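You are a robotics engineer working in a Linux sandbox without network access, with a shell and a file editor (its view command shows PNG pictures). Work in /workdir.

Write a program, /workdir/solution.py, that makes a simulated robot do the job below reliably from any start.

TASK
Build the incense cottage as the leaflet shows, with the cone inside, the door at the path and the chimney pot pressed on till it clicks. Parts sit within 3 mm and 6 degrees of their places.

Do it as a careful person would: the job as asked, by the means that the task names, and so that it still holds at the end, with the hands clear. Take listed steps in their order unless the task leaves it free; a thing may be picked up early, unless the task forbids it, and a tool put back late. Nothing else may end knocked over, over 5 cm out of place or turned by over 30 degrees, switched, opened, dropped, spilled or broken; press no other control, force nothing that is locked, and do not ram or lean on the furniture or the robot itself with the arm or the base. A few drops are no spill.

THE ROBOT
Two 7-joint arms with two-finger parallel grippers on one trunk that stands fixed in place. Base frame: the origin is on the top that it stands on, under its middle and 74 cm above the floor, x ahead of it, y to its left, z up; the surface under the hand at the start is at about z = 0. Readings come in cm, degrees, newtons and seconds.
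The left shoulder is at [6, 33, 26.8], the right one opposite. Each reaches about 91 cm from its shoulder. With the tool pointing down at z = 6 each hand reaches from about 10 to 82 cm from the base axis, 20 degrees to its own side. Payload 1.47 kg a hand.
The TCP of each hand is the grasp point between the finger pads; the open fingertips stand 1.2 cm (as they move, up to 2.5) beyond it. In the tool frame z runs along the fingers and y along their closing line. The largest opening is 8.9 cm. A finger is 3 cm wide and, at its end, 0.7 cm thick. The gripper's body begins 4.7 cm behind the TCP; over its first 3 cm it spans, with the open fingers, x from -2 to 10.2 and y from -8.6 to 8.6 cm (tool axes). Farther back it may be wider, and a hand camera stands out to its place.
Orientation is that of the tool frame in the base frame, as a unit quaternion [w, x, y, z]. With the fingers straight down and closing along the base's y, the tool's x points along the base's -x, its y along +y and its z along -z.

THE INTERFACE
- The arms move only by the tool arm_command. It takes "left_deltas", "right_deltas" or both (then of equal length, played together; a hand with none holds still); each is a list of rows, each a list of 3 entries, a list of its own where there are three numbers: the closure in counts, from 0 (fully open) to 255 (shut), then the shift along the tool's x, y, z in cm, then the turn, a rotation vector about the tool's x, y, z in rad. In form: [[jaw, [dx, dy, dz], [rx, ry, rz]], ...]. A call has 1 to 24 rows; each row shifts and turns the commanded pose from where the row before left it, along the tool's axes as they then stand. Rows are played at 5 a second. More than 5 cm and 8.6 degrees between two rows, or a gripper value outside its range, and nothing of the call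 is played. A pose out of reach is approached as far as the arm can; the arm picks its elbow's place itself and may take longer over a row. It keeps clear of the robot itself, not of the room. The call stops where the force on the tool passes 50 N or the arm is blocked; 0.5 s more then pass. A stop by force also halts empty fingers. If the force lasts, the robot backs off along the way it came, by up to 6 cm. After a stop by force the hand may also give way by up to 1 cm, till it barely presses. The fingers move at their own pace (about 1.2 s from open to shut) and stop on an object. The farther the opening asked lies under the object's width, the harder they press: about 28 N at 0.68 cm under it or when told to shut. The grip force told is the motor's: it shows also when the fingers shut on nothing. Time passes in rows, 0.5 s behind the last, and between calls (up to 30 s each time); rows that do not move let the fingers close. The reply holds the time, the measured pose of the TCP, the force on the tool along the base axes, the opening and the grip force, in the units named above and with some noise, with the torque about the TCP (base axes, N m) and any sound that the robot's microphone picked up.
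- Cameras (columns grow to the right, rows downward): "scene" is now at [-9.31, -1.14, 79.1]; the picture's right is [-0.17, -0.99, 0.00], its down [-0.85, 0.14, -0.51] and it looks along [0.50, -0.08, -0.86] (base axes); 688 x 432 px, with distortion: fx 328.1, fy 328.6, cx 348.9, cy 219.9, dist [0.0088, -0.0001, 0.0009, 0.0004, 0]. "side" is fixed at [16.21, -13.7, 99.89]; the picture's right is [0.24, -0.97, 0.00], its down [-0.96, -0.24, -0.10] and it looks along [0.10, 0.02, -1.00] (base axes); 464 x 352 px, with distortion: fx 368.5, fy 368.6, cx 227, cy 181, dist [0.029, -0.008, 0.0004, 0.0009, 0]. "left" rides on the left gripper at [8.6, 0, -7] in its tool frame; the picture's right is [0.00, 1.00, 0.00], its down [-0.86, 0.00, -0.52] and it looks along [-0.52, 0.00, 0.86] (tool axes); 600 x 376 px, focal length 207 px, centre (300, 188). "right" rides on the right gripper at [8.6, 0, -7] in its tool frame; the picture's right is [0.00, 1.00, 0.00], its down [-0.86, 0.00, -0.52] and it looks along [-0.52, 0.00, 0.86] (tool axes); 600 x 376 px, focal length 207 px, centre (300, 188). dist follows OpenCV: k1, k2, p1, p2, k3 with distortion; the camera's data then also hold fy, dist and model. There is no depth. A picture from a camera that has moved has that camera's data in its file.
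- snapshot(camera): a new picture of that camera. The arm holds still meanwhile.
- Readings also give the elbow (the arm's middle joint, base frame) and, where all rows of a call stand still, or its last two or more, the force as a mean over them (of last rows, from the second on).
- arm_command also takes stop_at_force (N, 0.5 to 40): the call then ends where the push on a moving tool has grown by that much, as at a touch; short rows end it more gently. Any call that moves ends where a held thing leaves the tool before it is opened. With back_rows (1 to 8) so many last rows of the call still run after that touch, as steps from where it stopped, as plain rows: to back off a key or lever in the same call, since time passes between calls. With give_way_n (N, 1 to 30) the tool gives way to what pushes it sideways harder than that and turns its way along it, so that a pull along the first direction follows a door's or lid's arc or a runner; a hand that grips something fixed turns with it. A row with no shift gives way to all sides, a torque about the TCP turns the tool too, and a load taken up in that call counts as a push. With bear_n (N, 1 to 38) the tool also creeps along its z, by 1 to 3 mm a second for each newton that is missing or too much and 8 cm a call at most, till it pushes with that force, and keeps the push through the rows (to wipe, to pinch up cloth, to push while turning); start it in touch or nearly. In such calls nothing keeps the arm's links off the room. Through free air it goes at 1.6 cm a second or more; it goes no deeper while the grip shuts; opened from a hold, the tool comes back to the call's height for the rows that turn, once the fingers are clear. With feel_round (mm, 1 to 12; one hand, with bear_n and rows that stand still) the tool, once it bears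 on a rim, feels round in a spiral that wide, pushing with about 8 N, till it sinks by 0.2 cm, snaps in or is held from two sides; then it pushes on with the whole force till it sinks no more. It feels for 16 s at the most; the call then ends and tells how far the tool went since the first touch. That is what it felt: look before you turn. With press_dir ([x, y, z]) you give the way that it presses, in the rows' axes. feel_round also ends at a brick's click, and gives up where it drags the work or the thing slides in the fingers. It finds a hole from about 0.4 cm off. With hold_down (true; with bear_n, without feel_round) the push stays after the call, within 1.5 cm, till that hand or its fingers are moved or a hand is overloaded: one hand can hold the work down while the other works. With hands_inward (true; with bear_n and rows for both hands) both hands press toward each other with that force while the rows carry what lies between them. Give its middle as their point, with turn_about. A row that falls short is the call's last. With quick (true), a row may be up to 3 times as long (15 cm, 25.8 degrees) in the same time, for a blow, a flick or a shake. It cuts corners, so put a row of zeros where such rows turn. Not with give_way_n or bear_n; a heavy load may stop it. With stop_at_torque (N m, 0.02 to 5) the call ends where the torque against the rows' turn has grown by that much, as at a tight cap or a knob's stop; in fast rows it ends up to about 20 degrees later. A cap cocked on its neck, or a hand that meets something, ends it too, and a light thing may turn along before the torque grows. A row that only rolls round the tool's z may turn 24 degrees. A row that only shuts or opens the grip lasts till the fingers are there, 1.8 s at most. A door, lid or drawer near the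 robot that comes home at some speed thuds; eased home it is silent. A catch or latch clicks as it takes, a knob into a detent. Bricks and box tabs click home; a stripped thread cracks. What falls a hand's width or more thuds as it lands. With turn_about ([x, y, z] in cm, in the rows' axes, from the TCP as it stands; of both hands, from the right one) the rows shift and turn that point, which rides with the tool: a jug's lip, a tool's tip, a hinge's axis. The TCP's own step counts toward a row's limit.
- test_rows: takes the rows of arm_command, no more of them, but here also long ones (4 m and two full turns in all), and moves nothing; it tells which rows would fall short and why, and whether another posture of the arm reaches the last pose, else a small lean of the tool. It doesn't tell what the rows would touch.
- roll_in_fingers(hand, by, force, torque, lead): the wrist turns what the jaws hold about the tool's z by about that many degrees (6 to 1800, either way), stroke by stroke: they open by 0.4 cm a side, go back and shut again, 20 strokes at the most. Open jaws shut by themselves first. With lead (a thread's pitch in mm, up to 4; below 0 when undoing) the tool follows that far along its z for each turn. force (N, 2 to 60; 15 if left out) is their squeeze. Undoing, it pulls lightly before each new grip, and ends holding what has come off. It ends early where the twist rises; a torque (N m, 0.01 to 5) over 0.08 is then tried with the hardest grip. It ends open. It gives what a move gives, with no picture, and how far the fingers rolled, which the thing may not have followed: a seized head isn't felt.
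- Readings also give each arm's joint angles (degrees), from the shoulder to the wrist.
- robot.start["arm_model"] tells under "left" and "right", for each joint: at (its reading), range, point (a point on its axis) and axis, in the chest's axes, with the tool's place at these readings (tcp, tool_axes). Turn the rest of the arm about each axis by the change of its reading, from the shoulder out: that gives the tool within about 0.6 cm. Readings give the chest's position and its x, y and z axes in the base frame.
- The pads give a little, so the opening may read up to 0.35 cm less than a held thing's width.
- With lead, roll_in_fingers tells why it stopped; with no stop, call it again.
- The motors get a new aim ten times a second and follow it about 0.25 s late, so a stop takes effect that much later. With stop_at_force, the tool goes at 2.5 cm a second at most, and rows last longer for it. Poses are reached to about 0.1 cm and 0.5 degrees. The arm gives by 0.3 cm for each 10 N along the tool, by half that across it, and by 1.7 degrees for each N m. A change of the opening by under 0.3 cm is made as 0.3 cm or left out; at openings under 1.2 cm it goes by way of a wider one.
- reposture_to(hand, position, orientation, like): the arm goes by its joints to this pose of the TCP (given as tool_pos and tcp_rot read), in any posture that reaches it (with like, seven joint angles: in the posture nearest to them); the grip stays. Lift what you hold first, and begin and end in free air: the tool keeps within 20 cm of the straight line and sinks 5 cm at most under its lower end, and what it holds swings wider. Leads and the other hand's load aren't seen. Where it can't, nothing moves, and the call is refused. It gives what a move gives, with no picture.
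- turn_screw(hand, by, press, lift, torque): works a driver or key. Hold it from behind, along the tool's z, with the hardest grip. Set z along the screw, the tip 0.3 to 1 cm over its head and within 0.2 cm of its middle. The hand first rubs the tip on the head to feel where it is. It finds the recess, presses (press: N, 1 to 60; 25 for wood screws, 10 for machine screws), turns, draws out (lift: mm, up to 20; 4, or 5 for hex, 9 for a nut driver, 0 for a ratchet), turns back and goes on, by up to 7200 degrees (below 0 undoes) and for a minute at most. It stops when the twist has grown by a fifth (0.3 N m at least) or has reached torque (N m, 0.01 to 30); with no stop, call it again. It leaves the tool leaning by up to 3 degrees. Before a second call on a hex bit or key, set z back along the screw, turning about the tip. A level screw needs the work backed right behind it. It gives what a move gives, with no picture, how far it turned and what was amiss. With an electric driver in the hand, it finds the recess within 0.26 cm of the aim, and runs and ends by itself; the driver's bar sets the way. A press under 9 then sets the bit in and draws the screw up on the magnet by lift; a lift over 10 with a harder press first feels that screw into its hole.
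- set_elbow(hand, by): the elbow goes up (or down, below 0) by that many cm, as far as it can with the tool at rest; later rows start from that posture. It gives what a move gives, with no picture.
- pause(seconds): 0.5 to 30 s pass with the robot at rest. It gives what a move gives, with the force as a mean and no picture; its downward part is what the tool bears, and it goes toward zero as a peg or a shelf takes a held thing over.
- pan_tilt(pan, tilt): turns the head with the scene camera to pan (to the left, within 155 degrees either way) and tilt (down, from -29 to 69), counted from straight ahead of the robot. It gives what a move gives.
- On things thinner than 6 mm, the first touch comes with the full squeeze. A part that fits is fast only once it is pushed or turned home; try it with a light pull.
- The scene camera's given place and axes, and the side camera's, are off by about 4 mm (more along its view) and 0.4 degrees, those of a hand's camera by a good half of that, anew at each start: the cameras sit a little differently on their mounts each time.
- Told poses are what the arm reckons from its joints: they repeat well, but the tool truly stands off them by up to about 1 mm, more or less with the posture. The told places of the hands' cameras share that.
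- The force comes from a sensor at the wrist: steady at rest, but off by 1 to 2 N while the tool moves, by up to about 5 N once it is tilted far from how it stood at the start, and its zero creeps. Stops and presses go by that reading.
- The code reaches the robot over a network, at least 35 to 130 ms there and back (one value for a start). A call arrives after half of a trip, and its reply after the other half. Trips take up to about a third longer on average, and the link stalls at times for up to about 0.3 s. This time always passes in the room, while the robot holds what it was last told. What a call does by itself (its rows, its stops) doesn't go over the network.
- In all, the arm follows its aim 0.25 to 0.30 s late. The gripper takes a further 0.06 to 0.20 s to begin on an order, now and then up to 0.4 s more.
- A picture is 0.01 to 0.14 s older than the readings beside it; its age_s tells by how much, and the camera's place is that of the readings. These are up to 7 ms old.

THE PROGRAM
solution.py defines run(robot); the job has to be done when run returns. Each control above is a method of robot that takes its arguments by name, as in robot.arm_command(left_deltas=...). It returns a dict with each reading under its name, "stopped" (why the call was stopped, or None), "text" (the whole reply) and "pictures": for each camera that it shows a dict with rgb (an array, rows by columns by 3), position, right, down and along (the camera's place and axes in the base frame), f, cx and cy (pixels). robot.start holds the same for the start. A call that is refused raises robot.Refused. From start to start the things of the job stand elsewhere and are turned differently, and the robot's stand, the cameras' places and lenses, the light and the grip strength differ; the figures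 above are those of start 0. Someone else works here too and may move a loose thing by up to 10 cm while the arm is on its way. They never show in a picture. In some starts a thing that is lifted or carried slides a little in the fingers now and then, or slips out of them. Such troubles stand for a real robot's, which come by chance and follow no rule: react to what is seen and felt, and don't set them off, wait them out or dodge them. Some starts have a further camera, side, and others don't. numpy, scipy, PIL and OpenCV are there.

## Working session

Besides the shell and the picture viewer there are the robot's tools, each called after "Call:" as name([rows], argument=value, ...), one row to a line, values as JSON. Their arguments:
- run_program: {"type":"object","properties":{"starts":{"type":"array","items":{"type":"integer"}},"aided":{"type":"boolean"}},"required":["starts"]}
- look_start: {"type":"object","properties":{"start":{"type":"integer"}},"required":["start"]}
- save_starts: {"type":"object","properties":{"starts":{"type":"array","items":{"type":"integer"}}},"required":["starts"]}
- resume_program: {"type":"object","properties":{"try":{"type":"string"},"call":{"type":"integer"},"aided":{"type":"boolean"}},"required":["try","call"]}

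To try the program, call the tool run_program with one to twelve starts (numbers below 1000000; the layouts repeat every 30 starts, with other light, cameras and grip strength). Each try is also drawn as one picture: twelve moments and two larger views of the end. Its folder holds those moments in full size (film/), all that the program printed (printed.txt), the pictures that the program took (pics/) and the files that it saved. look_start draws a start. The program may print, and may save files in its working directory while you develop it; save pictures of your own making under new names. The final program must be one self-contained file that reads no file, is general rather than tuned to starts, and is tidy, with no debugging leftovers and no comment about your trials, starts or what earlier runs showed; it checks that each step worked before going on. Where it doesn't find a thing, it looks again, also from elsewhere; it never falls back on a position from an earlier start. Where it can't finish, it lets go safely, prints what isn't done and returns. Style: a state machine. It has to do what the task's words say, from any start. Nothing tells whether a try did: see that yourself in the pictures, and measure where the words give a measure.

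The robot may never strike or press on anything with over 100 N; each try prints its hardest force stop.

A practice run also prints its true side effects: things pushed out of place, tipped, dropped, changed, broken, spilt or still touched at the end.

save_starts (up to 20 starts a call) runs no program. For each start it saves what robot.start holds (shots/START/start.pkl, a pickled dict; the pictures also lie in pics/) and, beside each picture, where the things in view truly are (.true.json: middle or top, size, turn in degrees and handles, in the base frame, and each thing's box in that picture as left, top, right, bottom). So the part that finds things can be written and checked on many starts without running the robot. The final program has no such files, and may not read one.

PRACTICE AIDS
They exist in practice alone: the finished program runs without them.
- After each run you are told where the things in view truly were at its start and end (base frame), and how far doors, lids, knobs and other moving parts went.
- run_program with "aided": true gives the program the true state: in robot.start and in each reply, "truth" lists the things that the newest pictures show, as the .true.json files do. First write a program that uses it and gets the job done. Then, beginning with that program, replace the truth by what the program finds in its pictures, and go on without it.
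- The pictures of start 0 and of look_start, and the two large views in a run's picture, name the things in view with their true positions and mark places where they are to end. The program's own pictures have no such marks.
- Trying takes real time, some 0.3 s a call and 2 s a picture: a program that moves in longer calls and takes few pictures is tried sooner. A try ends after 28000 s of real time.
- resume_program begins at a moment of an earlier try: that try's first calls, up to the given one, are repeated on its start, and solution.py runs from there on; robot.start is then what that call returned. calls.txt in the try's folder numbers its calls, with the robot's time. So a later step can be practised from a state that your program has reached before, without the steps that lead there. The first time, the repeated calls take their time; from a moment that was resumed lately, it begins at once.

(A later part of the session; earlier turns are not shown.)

View /workdir/view/l0.png

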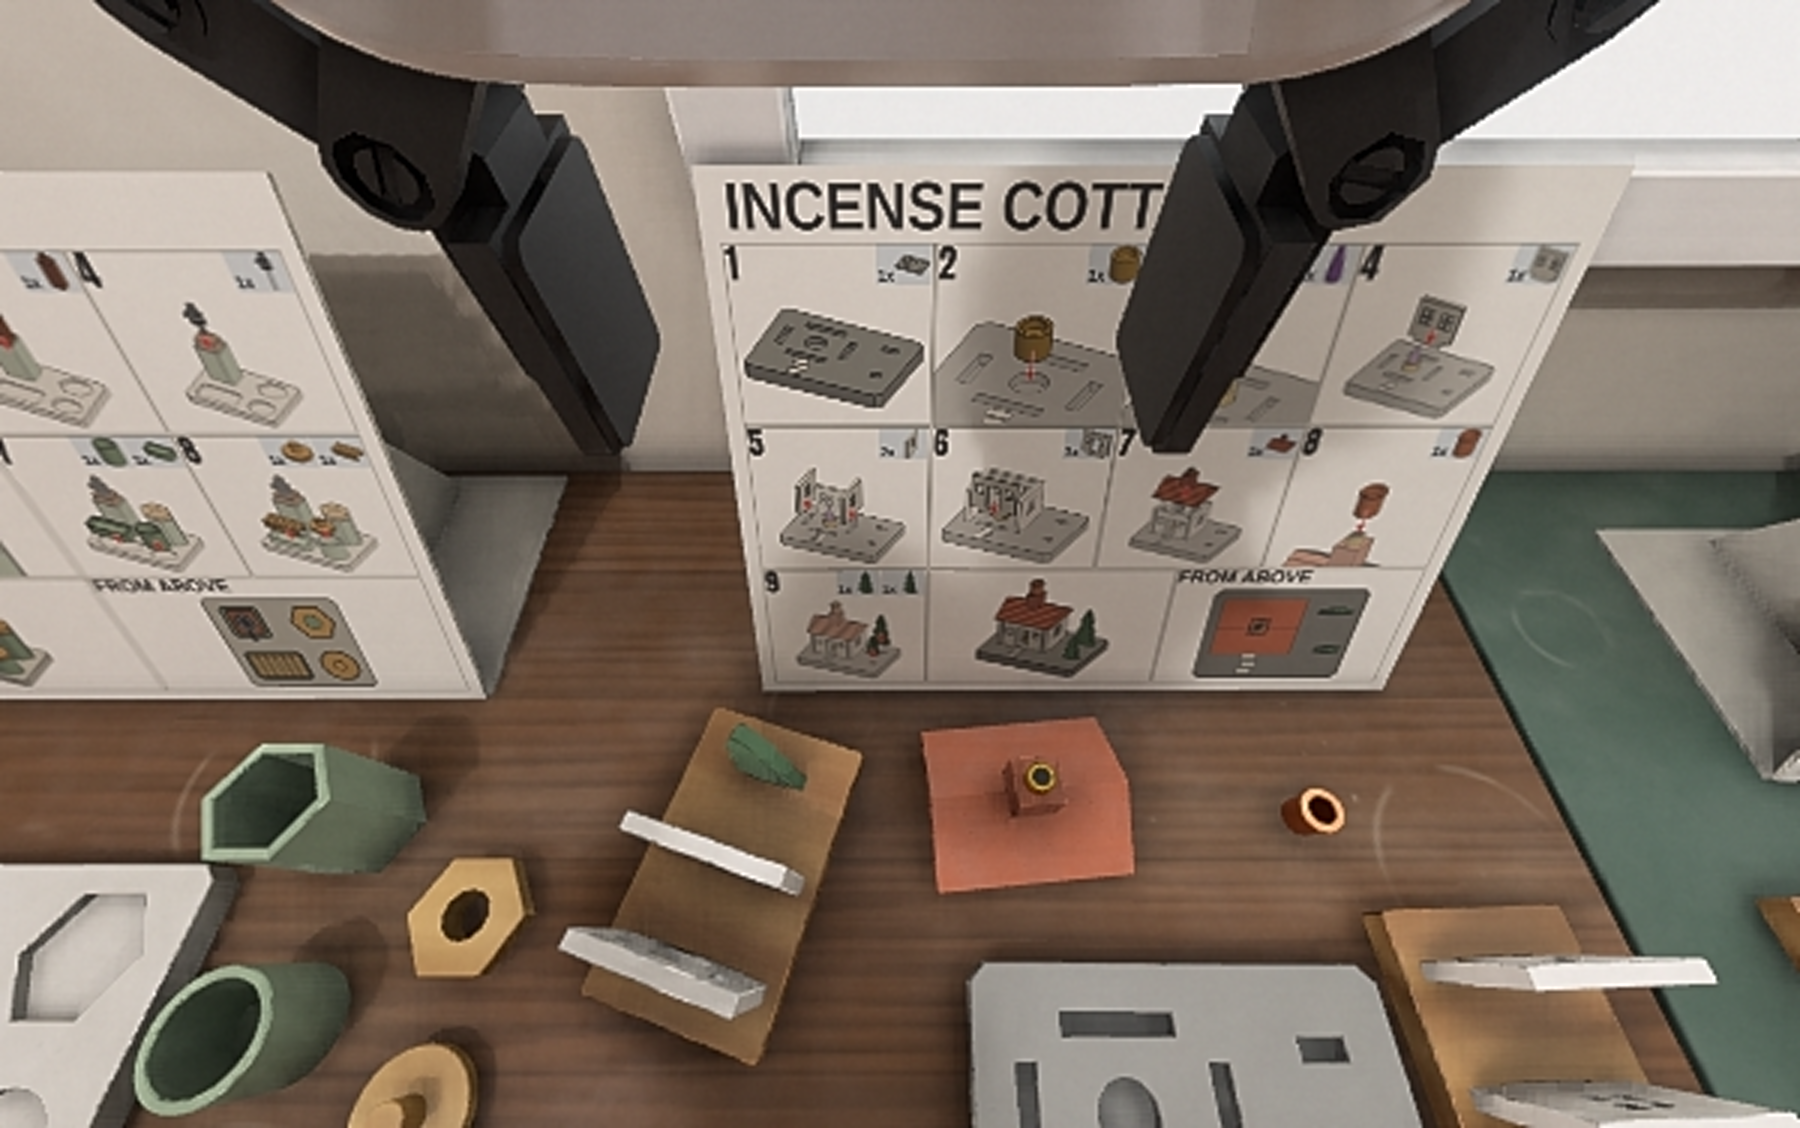

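View /workdir/view/scene0.png

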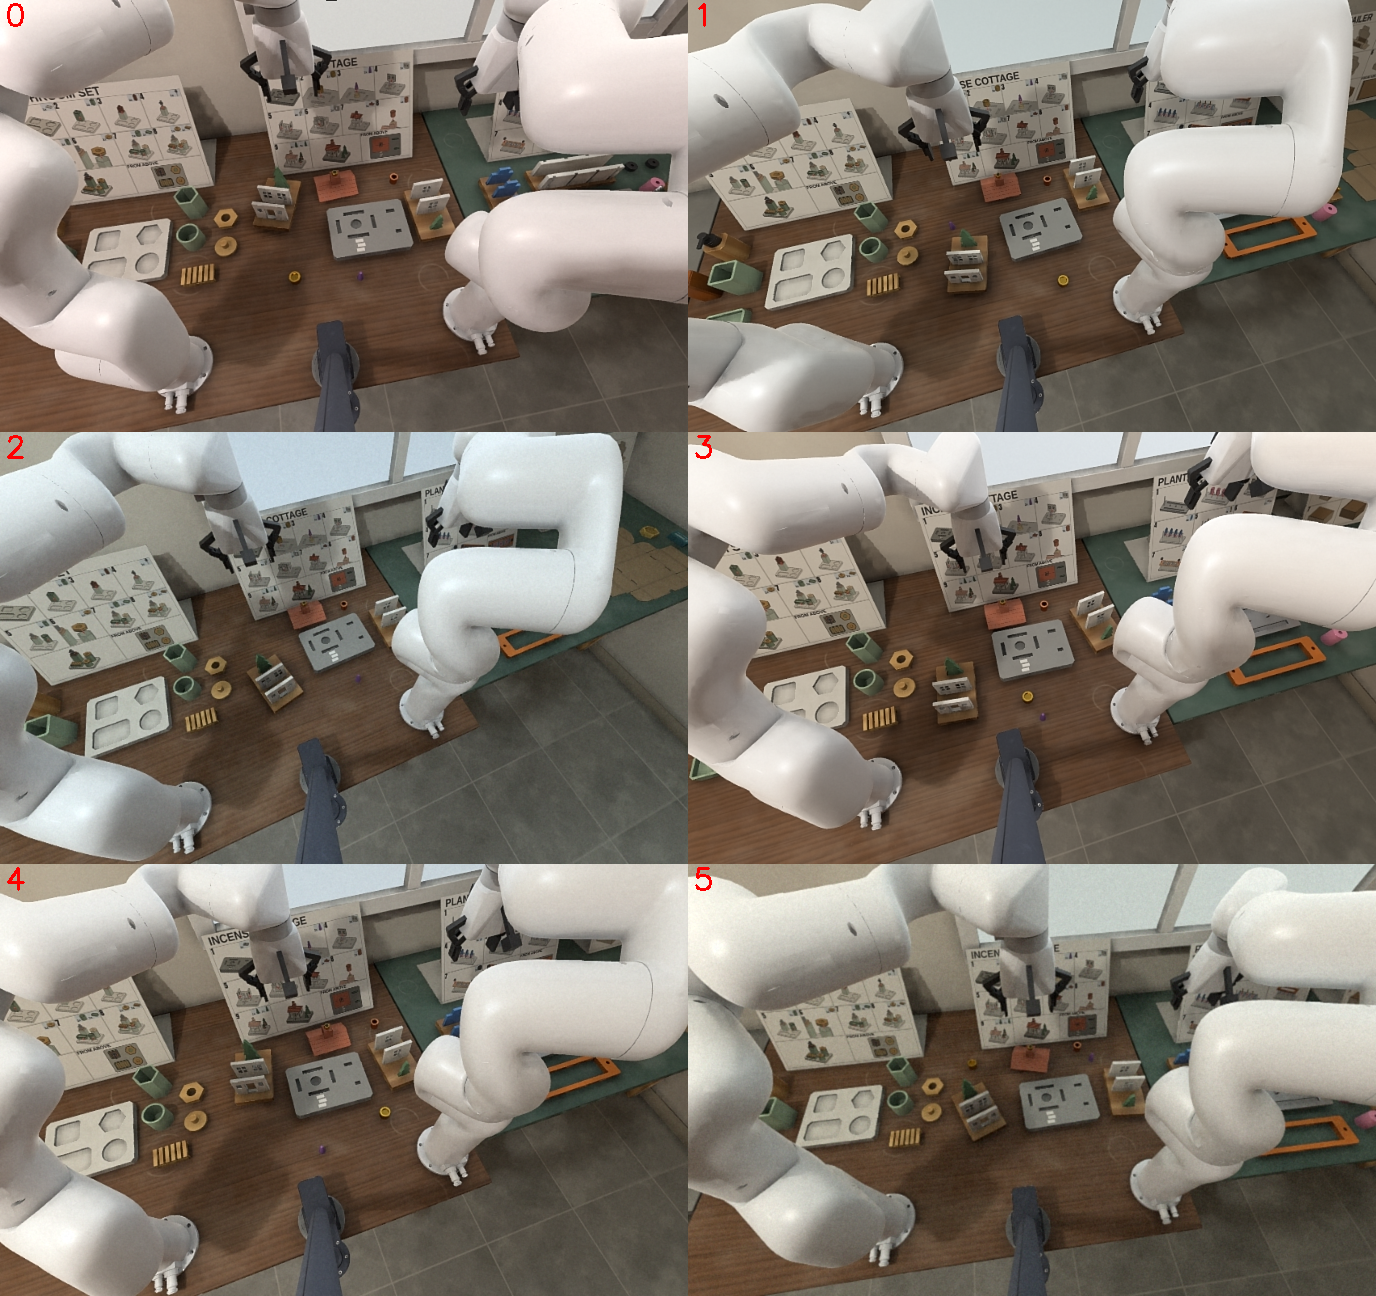

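```bash
cd /workdir && python3 - <<'E'
import json,glob,pickle
for s in range(30):
    th={}
    for f in glob.glob(f'shots/{s}/pics/*.true.json'):
        for t in json.load(open(f))['things']:
            th[(t['name'],tuple(t['centre']))]=t
    o=[]
    for n,a in [('cottage base','B'),('two-window wall','W'),('door wall','D'),('short fir','sf'),('cottage roof','R'),('chimney pot','P'),('burner cup','cup'),('incense cone','cone'),('cottage leaflet','L')]:
        for k,t in th.items():
            if k[0]==n: o.append('%s %.0f,%.0f'%(a,*t['centre'][:2])+(',%.0f°'%t['yaw'] if a not in('P','cup','cone','D') else ''))
    print(s,' | '.join(o))
E
grep -v start tab.txt | sed 's/\[[^]]*\]//' | awk '{$NF="";$(NF-1)="";print}' | sort | uniq -c
```

```text
0 B 32,-14,-90° | W 45,10,-108° | D 40,11 | sf 29,-32,-88° | R 48,-7,-85° | P 47,-24 | cup 22,7 | cone 19,-9 | L 65,-12,-90°
1 B 32,-14,-87° | W 27,8,-102° | D 22,9 | sf 38,-32,-90° | R 50,-6,-89° | P 48,-21 | cup 15,-16 | cone 40,11
2 B 36,-18,-87° | W 30,4,-74° | D 25,2 | sf 30,-38,-90° | R 50,-13,-90° | P 49,-26 | cup 22,-38 | cone 21,-20
3 B 30,-12,-92° | W 23,11,-96° | D 18,11 | sf 28,-34,-80° | R 45,-7,-92° | P 44,-20 | cup 17,-7 | cone 11,-9 | L 60,-12,-90°
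4 B 33,-12,-92° | W 42,7,-100° | D 37,8 | sf 29,-32,-86° | R 48,-16,-89° | P 48,-31 | cup 20,-23 | cone 16,-5 | L 64,-12,-89°
5 B 32,-12,-88° | W 32,11,-67° | D 27,9 | sf 28,-32,-95° | R 49,-6,-105° | P 51,-22 | cup 49,12 | cone 46,-26
6 B 29,-12,-90° | W 32,10,-124° | D 28,13 | sf 26,-34,-83° | R 46,-8,-90° | P 47,-26 | cup 8,-20 | cone 14,-4 | L 60,-12,-90°
7 B 36,-12,-90° | W 38,9,-68° | D 33,7 | sf 32,-31,-103° | R 50,-8,-90° | P 51,-26 | cup 18,-29 | cone 19,-16
8 B 30,-13,80° | W 28,9,-104° | D 23,11 | sf 27,-34,-86° | R 50,-8,-94° | P 44,-20 | cup 51,7 | cone 14,-13 | L 65,-12,-90°
9 B 34,-11,-92° | W 32,12,-93° | D 27,12 | sf 22,-33,-82° | R 49,-11,-103° | P 49,-22 | cup 20,-16 | cone 15,-26
10 B 31,-23,-95° | W 34,1,-101° | D 29,2 | sf 33,-42,-85° | R 50,-17,-93° | P 51,-34 | cup 18,-35 | cone 12,-15 | L 65,-22,-90°
11 B 34,-11,-95° | W 37,12,-93° | D 32,12 | sf 23,-33,-87° | R 50,-9,-90° | P 44,-31 | cup 46,3 | cone 29,3 | L 65,-12,-90°
12 B 35,-13,-95° | W 35,10,-82° | D 30,9 | sf 22,-34,-89° | R 50,-14,-92° | P 49,-24 | cup 20,-9 | cone 15,-12 | L 65,-12,-90°
13 B 35,-11,-87° | W 36,8,-85° | D 30,7 | sf 25,-30,-101° | R 50,-8,-91° | P 50,-27 | cup 20,9 | cone 20,5 | L 65,-12,-90°
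14 B 35,-13,-96° | W 37,10,-112° | D 32,12 | sf 28,-32,-95° | R 50,-8,-87° | P 47,-35 | cup 23,6 | cone 22,-28
15 B 36,-12,-90° | W 35,10,-101° | D 30,11 | sf 34,-33,-90° | R 50,-8,-90° | P 50,-21 | cup 21,-12 | cone 27,1 | L 65,-12,-90°
16 B 28,-18,-93° | W 20,1,-99° | D 15,2 | sf 26,-38,-87° | R 44,-14,-106° | P 42,-31 | cup 12,-26 | cone 10,-18 | L 60,-17,-90°
17 B 35,-11,-97° | W 40,11,-119° | D 36,14 | sf 34,-34,-87° | R 50,-8,-90° | P 49,-20 | cup 20,7 | cone 22,-27
18 B 32,-12,-94° | W 35,6,-91° | D 30,6 | sf 28,-33,-80° | R 48,-9,-92° | P 46,-21 | cup 28,17 | cone 14,-17 | L 65,-9,-90°
19 B 33,-11,-101° | W 32,9,-99° | D 27,10 | sf 29,-30,-89° | R 50,-7,-96° | P 49,-23 | cup 13,-25 | cone 15,-13
20 B 32,-26,-90° | W 36,-4,-97° | D 30,-3 | sf 29,-49,-85° | R 46,-23,-90° | P 43,-35 | cup 8,-43 | cone 19,-28
21 B 35,-19,-85° | W 44,4,-87° | D 38,4 | sf 27,-38,-89° | R 50,-13,-90° | P 49,-32 | cup 46,-41 | cone 23,-21 | L 65,-17,-90°
22 B 33,-12,-92° | W 38,11,-73° | D 34,10 | sf 26,-32,-81° | R 48,-10,-86° | P 50,-23 | cup 20,-16 | cone 14,-3
23 B 34,-13,-84° | W 33,10,-108° | D 28,12 | sf 23,-33,-83° | R 50,-9,-87° | P 47,-26 | cup 20,-1 | cone 15,-18
24 B 33,-22,-96° | W 34,-1,-114° | D 30,1 | sf 30,-43,-86° | R 50,-18,-90° | P 50,-34 | cup 52,-2 | cone 21,-19
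25 B 31,-13,-93° | W 34,6,-92° | D 29,6 | sf 25,-34,-92° | R 45,-11,-88° | P 43,-23 | cup 13,-14 | cone 20,-25 | L 60,-12,-90°
26 B 37,-12,-90° | W 44,10,-118° | D 39,12 | sf 24,-30,-87° | R 50,-8,-90° | P 42,-28 | cup 19,-13 | cone 26,-9 | L 65,-12,-90°
27 B 36,-12,-91° | W 27,9,-64° | D 23,7 | sf 19,-31,-89° | R 50,-8,-90° | P 48,-24 | cup 21,-14 | cone 13,-22 | L 65,-12,-90°
28 B 37,-13,-89° | W 35,10,-93° | D 30,10 | sf 32,-31,-91° | R 50,-8,-90° | P 49,-36 | cup 25,-2 | cone 19,-26 | L 65,-12,-90°
29 B 35,-11,-86° | W 37,10,-83° | D 32,10 | sf 28,-30,-91° | R 50,-7,-89° | P 49,-25 | cup 14,-8 | cone 20,-24
     30 burner cup [2.8, 2.7, 2.2]  
     30 chimney pot [2.4, 2.4, 2.5]  
     30 cottage base [21.0, 15.0, 2.4]  
     17 cottage leaflet [42.0, 19.3, 26.5]  
     30 cottage roof [11.4, 9.2, 7.2]  
     30 door wall [8.4, 0.9, 7.5]  
     60 end wall [8.0, 0.9, 7.5]  
     30 incense cone [1.6, 1.6, 3.4]  
      1 jar lid [5.6, 5.6, 3.3]  
      8 panel rack [10.0, 16.0, 2.0]  
     30 short fir [3.6, 0.9, 6.6]  
     30 tall fir [4.6, 0.9, 9.6]  
      2 tumbler top [6.5, 5.6, 1.9]  
     30 two-window wall [8.4, 0.9, 7.5]  
     13 wall rack [10.0, 16.0, 2.0]  
```

View /workdir/view/scene1.png

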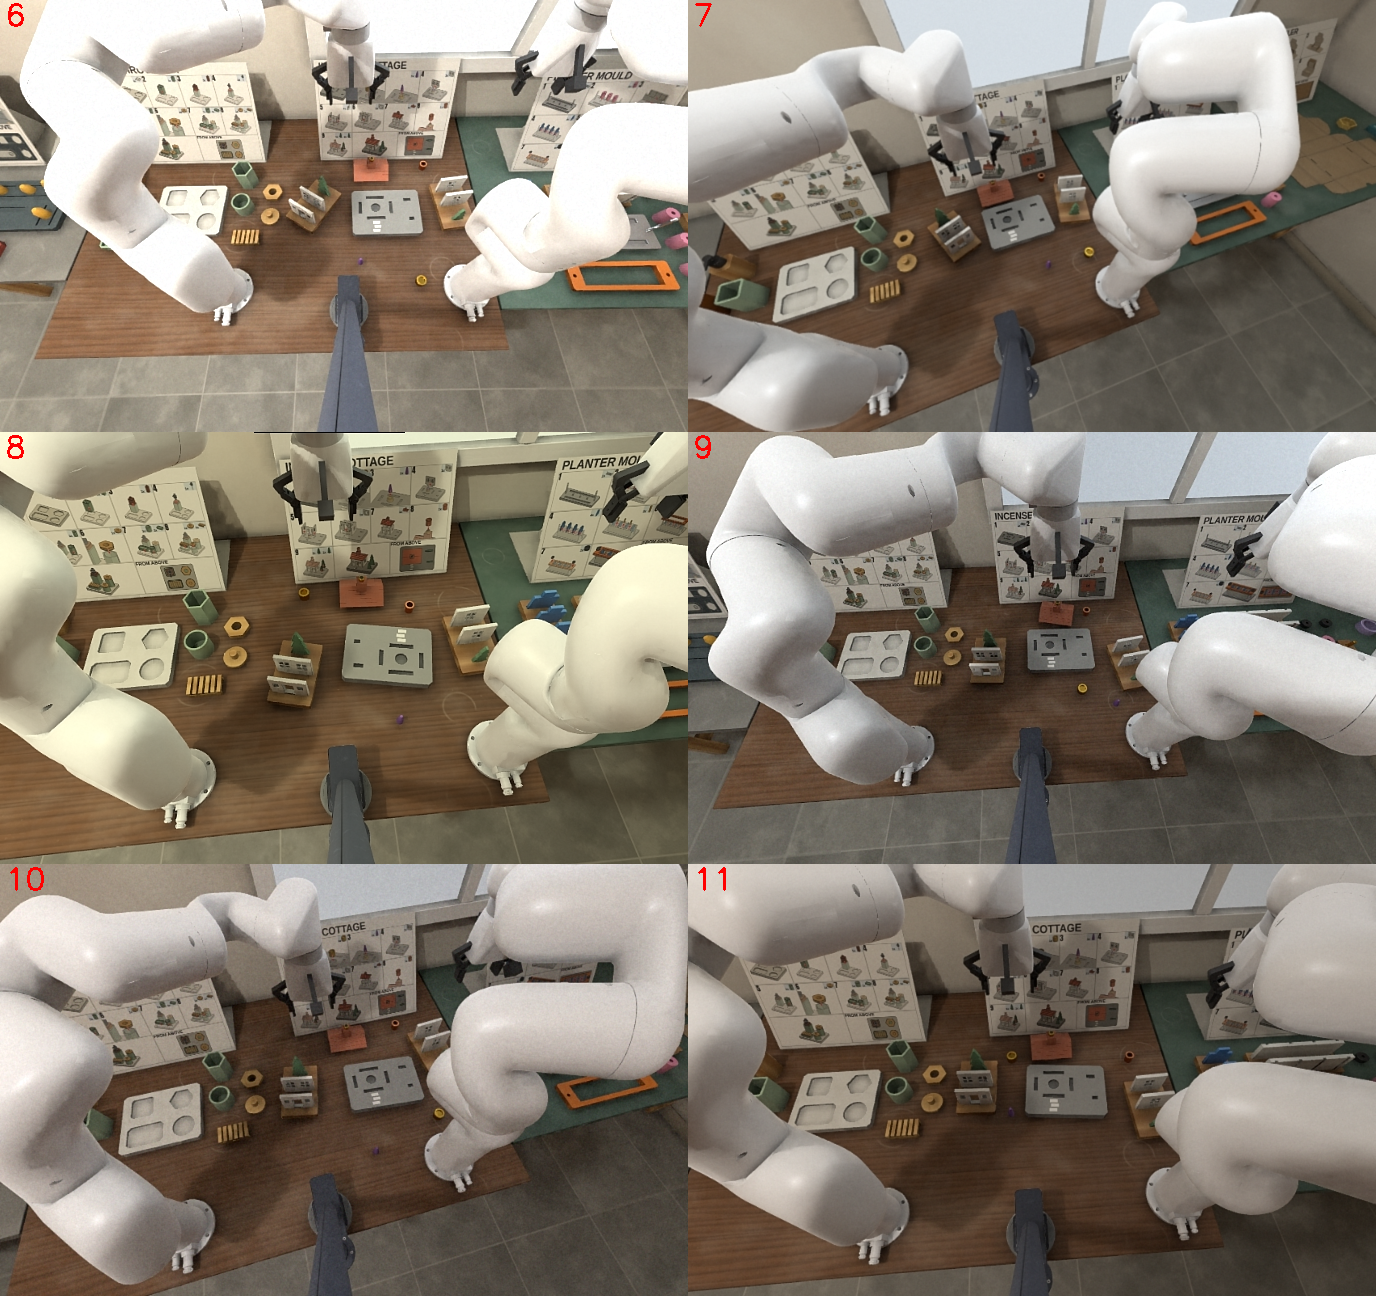

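View /workdir/view/scene3.png

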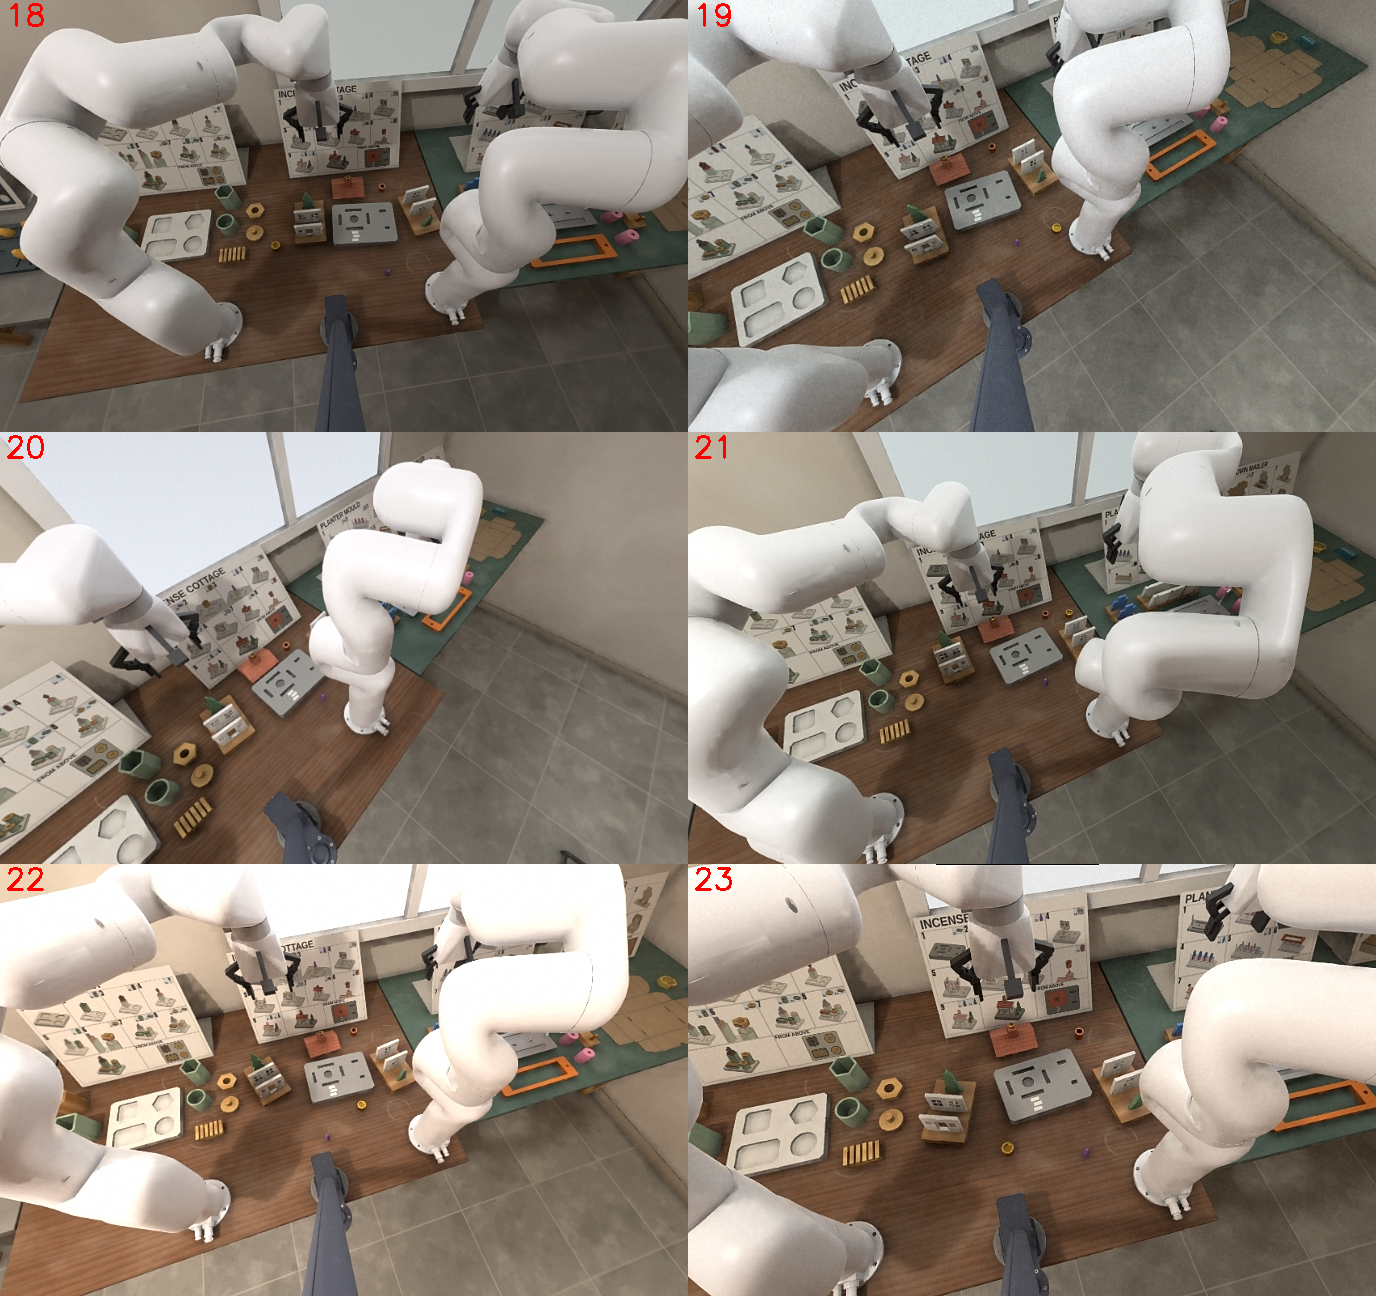

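```bash
cd /workdir && mkdir -p dev && cat > dev/explib.py <<'E'
import numpy as np, pickle, time
from scipy.spatial.transform import Rotation as Rot
def quat_R(q): return Rot.from_quat([q[1],q[2],q[3],q[0]]).as_matrix()
def R_quat(R):
    x,y,z,w=Rot.from_matrix(R).as_quat(); return [w,x,y,z]
DOWN=np.diag([-1.,1,-1])
def down(yaw,tilt=0.):
    return Rot.from_euler('z',yaw,degrees=True).as_matrix()@DOWN@Rot.from_euler('y',tilt,degrees=True).as_matrix()
CAM=np.array([8.6,0,-7.])
class Ex:
    def __init__(s,robot):
        s.r=robot; s.last=robot.start; s.jaw={'left':0,'right':0}; s.shots=[]
    def pose(s,h): return np.array(s.last[h+'_tool_pos']),quat_R(s.last[h+'_tcp_rot'])
    def rows(s,h,p,R,step=4.,turn=8.):
        p0,R0=s.pose(h); rv=Rot.from_matrix(R0.T@R).as_rotvec()
        n=int(max(1,np.ceil(np.linalg.norm(p-p0)/step),np.ceil(np.degrees(np.linalg.norm(rv))/turn)))
        out=[];Rc=R0
        for i in range(n):
            out.append([s.jaw[h],(Rc.T@(p-p0)/n).tolist(),(rv/n).tolist()]); Rc=Rc@Rot.from_rotvec(rv/n).as_matrix()
        return out
    def move(s,h,p,R=None,step=4.,turn=8.,**k):
        if R is None: R=s.pose(h)[1]
        p=np.array(p,float); rows=s.rows(h,p,R,step,turn)
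        for i in range(0,len(rows),24):
            t=time.time()
            s.last=s.r.arm_command(**{h+'_deltas':rows[i:i+24]},**k)
            if s.last['stopped']: break
        p1,R1=s.pose(h)
        print('move',h,np.round(p,2),'err',np.round(p1-p,2),np.round(np.degrees(Rot.from_matrix(R1@R.T).as_rotvec()),2),s.last['stopped'],'J',s.last[h+'_joint angles'],'F',s.last[h+'_ft_force'],'t',s.last['time_s'],list(s.last.get('pictures',{})))
        return s.last
    def grip(s,h,c):
        s.jaw[h]=int(c); s.last=s.r.arm_command(**{h+'_deltas':[[int(c),[0,0,0],[0,0,0]]]})
        print('grip',h,c,s.last[h+'_opening'],s.last[h+'_grip_force'],s.last['time_s'])
    def snap(s,c,tag=''):
        r=s.r.snapshot(camera=c); s.last=r
        d=dict(r['pictures'][c]); d['cam']=c; d['tag']=tag; d['read']={k:v for k,v in r.items() if k not in('pictures',)}
        s.shots.append(d); return d
    def look(s,h,target,dist,yaw,pitch,tag=''):
        """camera at dist from target; pitch: angle of the view from straight down"""
        R=down(yaw,31.06-pitch)
        al=R@np.array([-0.5159,0,0.8566])
        p=np.array(target)-dist*al-R@CAM
        s.move(h,p,R); return s.snap(h,tag)
    def save(s,n='shots.pkl'): pickle.dump(s.shots,open(n,'wb'))
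E
cat dev/explib.py > solution.py; cat >> solution.py <<'E'
def run(robot):
    e=Ex(robot)
    print([a for a in dir(robot) if not a.startswith('_')])
    print(robot.start.get('truth'))
    r=e.move('left',[45,-10,30],down(0)); print(r['text']); print(r.keys())
    d=e.snap('left'); print(e.last['text'])
    # leaflet
    e.move('left',[45,-12,25],down(0,-25)); e.snap('left','leaf')
    for y,z,x in [(-2,23,52),(-12,23,52),(-22,23,52),(-22,16,49),(-12,16,49),(-2,16,49)]:
        e.move('left',[x,y,z],down(0,-15)); e.snap('left','leaf')
    e.move('left',[35,-12,25],down(0))
    e.look('left',[32.2,-13.9,2.4],22,0,15,'base')
    e.look('left',[32.2,-13.9,2.4],17,0,25,'base')
    e.save()
E
```

```text
(no output)
```

Call:
run_program(starts=[0], aided=true)

```text
start 0: the program crashed; ended at 1 s after 2 calls; force stops 0; side effects: none; picture: runs/004_start0/film.png
truly, at the start (base frame, cm): cottage base middle [32.2, -13.9, 1.2], turned -90.0 degrees; door wall middle [39.6, 11.2, 4.9], turned -108.0 degrees; two-window wall middle [44.6, 9.7, 4.9], turned -108.0 degrees; end wall middle [34.3, -31.5, 4.9], turned -88.0 degrees; end wall middle [39.5, -31.3, 4.9], turned -88.0 degrees; tall fir middle [49.5, 8.1, 6.0], turned -108.0 degrees; short fir middle [29.1, -31.6, 4.5], turned -88.0 degrees; burner cup middle [21.7, 6.9, 1.1], turned 156.0 degrees; incense cone middle [19.3, -9.2, 1.7], turned -142.0 degrees; cottage roof middle [48.2, -7.3, 3.6], turned -85.0 degrees; chimney pot middle [47.3, -24.5, 1.3], turned 158.0 degrees; cottage leaflet middle [64.9, -11.6, 13.3], turned -90.0 degrees; mould divider middle [40.4, -53.5, 4.7], turned -90.0 degrees; mould divider middle [35.8, -53.5, 4.7], turned -90.0 degrees; panel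 rack middle [34.3, -31.5, 1.0], turned -88.0 degrees; mould divider middle [31.2, -53.5, 4.7], turned -90.0 degrees
truly, at the end (base frame, cm): cottage base middle [32.2, -13.9, 1.2], turned -90.0 degrees; door wall middle [39.6, 11.2, 4.9], turned -108.0 degrees; two-window wall middle [44.6, 9.7, 4.9], turned -108.0 degrees; end wall middle [34.3, -31.5, 4.9], turned -88.0 degrees; end wall middle [39.5, -31.3, 4.9], turned -88.0 degrees; tall fir middle [49.5, 8.1, 6.0], turned -108.0 degrees; short fir middle [29.1, -31.6, 4.5], turned -88.0 degrees; burner cup middle [21.7, 6.9, 1.1], turned 156.0 degrees; incense cone middle [19.3, -9.2, 1.7], turned -142.0 degrees; cottage roof middle [48.2, -7.3, 3.6], turned -85.0 degrees; chimney pot middle [47.3, -24.5, 1.3], turned 158.0 degrees; cottage leaflet middle [64.9, -11.6, 13.3], turned -90.0 degrees; mould divider middle [40.4, -53.5, 4.7], turned -90.0 degrees; mould divider middle [35.8, -53.5, 4.7], turned -90.0 degrees; panel rack middle [34.3, -31.5, 1.0], turned -88.0 degrees; mould divider middle [31.2, -53.5, 4.7], turned -90.0 degrees
ack', 'centre': [34.3, -31.5, 1.0], 'size': [10.0, 16.0, 2.0], 'yaw': -88.0, 'tilt': 0, 'foot_top_z': [0.0, 2.0]}, {'name': 'mould divider', 'centre': [31.2, -53.5, 4.7], 'size': [6.2, 0.8, 7.3], 'yaw': -90.0, 'tilt': 0, 'foot_top_z': [1.0, 8.3]}]
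move left [ 45. -10.  30.] err [-0.06 -0.04  0.05] [0.23 0.   0.11] None J [30.3, 22.6, 23.2, 77.3, -8.9, 82.1, -126.7] F [0.4, 0.4, 0.1] t 1.2 []
time_s: 1.2
left_tool_pos: [44.94, -10.04, 30.05]
left_tcp_rot: [0.0, -0.001, 1.0, 0.002]
left_ft_force: [0.4, 0.4, 0.1]
left_wrist_torque: [-0.08, 0.07, 0.02]
left_opening: 8.89
left_grip_force: 0.0
left_joint angles: [30.3, 22.6, 23.2, 77.3, -8.9, 82.1, -126.7]
left_elbow: [18.5, 23.29, 51.99]
right_tool_pos: [39.5, -38.33, 33.09]
right_tcp_rot: [0.0, 0.0, 1.0, 0.0]
right_ft_force: [0.0, 0.0, 0.0]
right_wrist_torque: [0.01, 0.01, 0.0]
right_opening: 8.89
right_grip_force: 0.1
right_joint angles: [-50.6, -33.1, 30.8, 125.2, 16.3, 84.2, 154.3]
right_elbow: [0.31, -21.8, 53.8]
left joints allow a turn about the tool's z of: [50.0, -310.0]
chest position: [0.0, 0.02, 26.8]
chest axes: [[1.0, 0.0, 0.0], [0.0, 1.0, 0.0], [0.0, 0.0, 1.0]]
head pan, tilt: [-9.7, 59.5]
dict_keys(['stopped', 'text', 'time_s', 'left_tool_pos', 'left_tcp_rot', 'left_ft_force', 'left_wrist_torque', 'left_opening', 'left_grip_force', 'left_joint angles', 'left_elbow', 'right_tool_pos', 'right_tcp_rot', 'right_ft_force', 'right_wrist_torque', 'right_opening', 'right_grip_force', 'right_joint angles', 'right_elbow', "left joints allow a turn about the tool's z of", 'chest position', 'chest axes', 'head pan, tilt', 'truth', 'pictures'])
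taken
Traceback (most recent call last):
  File "solution.py", line 52, in run
    e.move('left',[45,-12,25],down(0,-25)); e.snap('left','leaf')
    ~~~~~~^^^^^^^^^^^^^^^^^^^^^^^^^^^^^^^^
  File "solution.py", line 23, in move
    p=np.array(p,float); rows=s.rows(h,p,R,step,turn)
                              ~~~~~~^^^^^^^^^^^^^^^^^
  File "solution.py", line 15, in rows
    p0,R0=s.pose(h); rv=Rot.from_matrix(R0.T@R).as_rotvec()
          ~~~~~~^^^
  File "solution.py", line 13, in pose
    def pose(s,h): return np.array(s.last[h+'_tool_pos']),quat_R(s.last[h+'_tcp_rot'])
                                   ~~~~~~^^^^^^^^^^^^^^^
KeyError: 'left_tool_pos'
```

```bash
cd /workdir && sed -i 's/r=s.r.snapshot(camera=c); s.last=r/r=s.r.snapshot(camera=c)/; s/d\[.read.\]={k:v for k,v in r.items() if k not in(.pictures.,)}/d["read"]={k:v for k,v in s.last.items() if k not in("pictures",)}; d["truth"]=r.get("truth")/' dev/explib.py && cat dev/explib.py > solution.py; cat >> solution.py <<'E'
def run(robot):
    e=Ex(robot)
    r=e.move('left',[45,-10,30],down(0))
    d=e.snap('left')
    # leaflet
    e.move('left',[45,-12,25],down(0,-25)); e.snap('left','leaf')
    for y,z,x in [(-2,23,53),(-12,23,53),(-22,23,53),(-22,16,50),(-12,16,50),(-2,16,50)]:
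        e.move('left',[x,y,z],down(0,-15)); e.snap('left','leaf')
    e.move('left',[35,-12,25],down(0))
    e.look('left',[32.2,-13.9,2.4],22,0,15,'base')
    e.look('left',[32.2,-13.9,2.4],17,0,25,'base')
    e.save()
E
head -c 600 runs/004_start0/printed.txt; ls runs/004_start0 runs/004_start0/*
```

```text
['Refused', 'start']
[{'name': 'cottage base', 'centre': [32.2, -13.9, 1.2], 'size': [21.0, 15.0, 2.4], 'yaw': -90.0, 'tilt': 0, 'foot_top_z': [0.0, 2.4]}, {'name': 'door wall', 'centre': [39.6, 11.2, 4.9], 'size': [8.4, 0.9, 7.5], 'yaw': -108.0, 'tilt': 0, 'foot_top_z': [1.2, 8.6]}, {'name': 'two-window wall', 'centre': [44.6, 9.7, 4.9], 'size': [8.4, 0.9, 7.5], 'yaw': -108.0, 'tilt': 0, 'foot_top_z': [1.2, 8.6]}, {'name': 'end wall', 'centre': [34.3, -31.5, 4.9], 'size': [8.0, 0.9, 7.5], 'yaw': -88.0, 'tilt': 0, 'foot_top_z': [1.2, 8.6]}, {'name': 'end wall', 'centre': [39.5, -31.3, 4.9], 'sruns/004_start0/calls.txt
runs/004_start0/film.png
runs/004_start0/printed.txt
runs/004_start0/solution.py

runs/004_start0:
calls.txt
film
film.png
pics
printed.txt
solution.py

runs/004_start0/film:
00_0s.png
01_0s.png
02_0s.png
03_0s.png
04_0s.png
05_0s.png
06_1s.png
07_1s.png
08_1s.png
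09_1s.png
10_1s.png
11_1s.png

runs/004_start0/pics:
000_left.json
000_left.png
000_right.json
000_right.png
000_scene.json
000_scene.png
000_side.json
000_side.png
002_left.json
002_left.png
```

Call:
run_program(starts=[0])

```text
start 0: the program ran to its end; ended at 18 s after 21 calls; force stops 0; side effects: none; picture: runs/005_start0/film.png
truly, at the start (base frame, cm): cottage base middle [32.2, -13.9, 1.2], turned -90.0 degrees; door wall middle [39.6, 11.2, 4.9], turned -108.0 degrees; two-window wall middle [44.6, 9.7, 4.9], turned -108.0 degrees; end wall middle [34.3, -31.5, 4.9], turned -88.0 degrees; end wall middle [39.5, -31.3, 4.9], turned -88.0 degrees; tall fir middle [49.5, 8.1, 6.0], turned -108.0 degrees; short fir middle [29.1, -31.6, 4.5], turned -88.0 degrees; burner cup middle [21.7, 6.9, 1.1], turned 156.0 degrees; incense cone middle [19.3, -9.2, 1.7], turned -142.0 degrees; cottage roof middle [48.2, -7.3, 3.6], turned -85.0 degrees; chimney pot middle [47.3, -24.5, 1.3], turned 158.0 degrees; cottage leaflet middle [64.9, -11.6, 13.3], turned -90.0 degrees; mould divider middle [40.4, -53.5, 4.7], turned -90.0 degrees; mould divider middle [35.8, -53.5, 4.7], turned -90.0 degrees; panel rack middle [34.3, -31.5, 1.0], turned -88.0 degrees; mould divider middle [31.2, -53.5, 4.7], turned -90.0 degrees
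truly, at the end (base frame, cm): cottage base middle [32.2, -13.9, 1.2], turned -90.0 degrees; door wall middle [39.6, 11.2, 4.9], turned -108.0 degrees; two-window wall middle [44.6, 9.7, 4.9], turned -108.0 degrees; end wall middle [34.3, -31.5, 4.9], turned -88.0 degrees; end wall middle [39.5, -31.3, 4.9], turned -88.0 degrees; tall fir middle [49.5, 8.1, 6.0], turned -108.0 degrees; short fir middle [29.1, -31.6, 4.5], turned -88.0 degrees; burner cup middle [21.7, 6.9, 1.1], turned 156.0 degrees; incense cone middle [19.3, -9.2, 1.7], turned -142.0 degrees; cottage roof middle [48.2, -7.3, 3.6], turned -85.0 degrees; chimney pot middle [47.3, -24.5, 1.3], turned 158.0 degrees; panel rack middle [34.3, -31.5, 1.0], turned -88.0 degrees; wall rack middle [44.6, 9.7, 1.0], turned -108.0 degrees; cottage leaflet middle [64.9, -11.6, 13.3], turned -90.0 degrees; mould divider middle [40.4, -53.5, 4.7], turned -90.0 degrees; mould divider middle [35.8, -53.5, 4.7], turned -90.0 degrees
move left [ 45. -10.  30.] err [-0.06 -0.04  0.05] [0.23 0.   0.11] None J [30.3, 22.6, 23.2, 77.3, -8.9, 82.1, -126.7] F [0.4, 0.4, 0.1] t 1.2 []
move left [ 45. -12.  25.] err [0.12 0.01 0.02] [-0.36 -0.07  0.04] None J [36.8, 14.0, 20.5, 102.2, -32.0, 54.0, -107.0] F [-0.5, -0.2, 0.9] t 2.8 []
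move left [53. -2. 23.] err [-0.08 -0.04 -0.04] [ 0.03  0.07 -0.23] None J [23.4, 14.5, 18.2, 102.8, -17.7, 53.1, -130.3] F [-0.4, -0.2, 0.2] t 4.4 []
move left [ 53. -12.  23.] err [0.09 0.04 0.04] [ 0.13  0.05 -0.1 ] None J [32.8, 29.3, 19.1, 81.6, -23.3, 62.3, -121.7] F [-0.1, -0.3, 0.5] t 5.7 []
move left [ 53. -22.  23.] err [0.03 0.04 0.02] [ 0.13  0.05 -0.1 ] None J [46.1, 52.0, 17.4, 43.6, -26.7, 78.1, -120.1] F [-0.4, 0.1, 1.1] t 7.1 []
move left [ 50. -22.  16.] err [-0.02 -0.08 -0.05] [-0.16 -0.29  0.33] None J [44.3, 46.1, 17.7, 65.6, -28.4, 63.4, -112.2] F [-0.1, -0.5, -0.1] t 8.4 []
move left [ 50. -12.  16.] err [-0.04 -0.11 -0.03] [-0.23 -0.06 -0.03] None J [32.8, 28.8, 19.5, 94.2, -26.6, 51.3, -115.2] F [0.0, -0.3, 0.8] t 10.6 []
move left [50. -2. 16.] err [0.07 0.06 0.06] [ 0.24  0.18 -0.08] None J [24.6, 15.3, 17.8, 113.3, -21.6, 43.0, -124.0] F [0.1, -0.1, 0.7] t 12.1 []
move left [ 35. -12.  25.] err [ 0.08  0.06 -0.01] [ 0.    0.11 -0.11] None J [32.1, 13.2, 27.9, 98.6, -6.5, 69.9, -118.4] F [0.0, -0.1, 0.0] t 14.8 []
move left [ 32.83 -13.9   14.54] err [-0.06 -0.05  0.06] [-0.11 -0.19  0.02] None J [30.8, 27.6, 29.1, 97.4, 0.5, 66.6, -122.1] F [0.9, 0.1, -0.9] t 16.1 []
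move left [ 32.83 -13.9    9.94] err [0.09 0.07 0.  ] [0.35 0.01 0.1 ] None J [34.9, 26.7, 26.3, 106.3, -8.0, 53.2, -115.7] F [0.5, 0.0, -0.3] t 17.4 []
```

```bash
cd /workdir && ls runs/005_start0 runs/005_start0/pics; cat runs/005_start0/calls.txt | cut -c1-200 | head; cat > dev/mont.py <<'E'
import sys,pickle,cv2,numpy as np
def mont(ims,cols,scale=1,flip=False):
    ims=[cv2.resize(i[::-1,::-1] if flip else i,None,fx=scale,fy=scale,interpolation=cv2.INTER_CUBIC) for i in ims]
    h=max(i.shape[0] for i in ims); w=max(i.shape[1] for i in ims)
    rows=(len(ims)+cols-1)//cols
    out=np.zeros((rows*h,cols*w,3),np.uint8)
    for k,i in enumerate(ims): out[k//cols*h:k//cols*h+i.shape[0],k%cols*w:k%cols*w+i.shape[1]]=i
    return out
if __name__=='__main__':
    sh=pickle.load(open(sys.argv[1],'rb')); idx=eval(sys.argv[2]); cols=int(sys.argv[3]); sc=float(sys.argv[4])
    cv2.imwrite(sys.argv[5],mont([sh[i]['rgb'][...,::-1] for i in idx],cols,sc,True))
E
python3 dev/mont.py runs/005_start0/shots.pkl "[2,3,4,7,6,5]" 2 1.6 view/a.png; python3 dev/mont.py runs/005_start0/shots.pkl "[8,9]" 1 2.5 view/b.png
```

```text
runs/005_start0:
calls.txt
film
film.png
pics
printed.txt
shots.pkl
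solution.py

runs/005_start0/pics:
000_left.json
000_left.png
000_right.json
000_right.png
000_scene.json
000_scene.png
000_side.json
000_side.png
002_left.json
002_left.png
004_left.json
004_left.png
006_left.json
006_left.png
009_left.json
009_left.png
011_left.json
011_left.png
013_left.json
013_left.png
015_left.json
015_left.png
018_left.json
018_left.png
021_left.json
021_left.png
024_left.json
024_left.png
1 1.2 s arm_command
2 1.3 s snapshot
3 2.8 s arm_command
4 2.9 s snapshot
5 4.4 s arm_command
6 4.5 s snapshot
7 5.7 s arm_command
8 5.8 s snapshot
9 7.1 s arm_command
10 7.2 s snapshot
```

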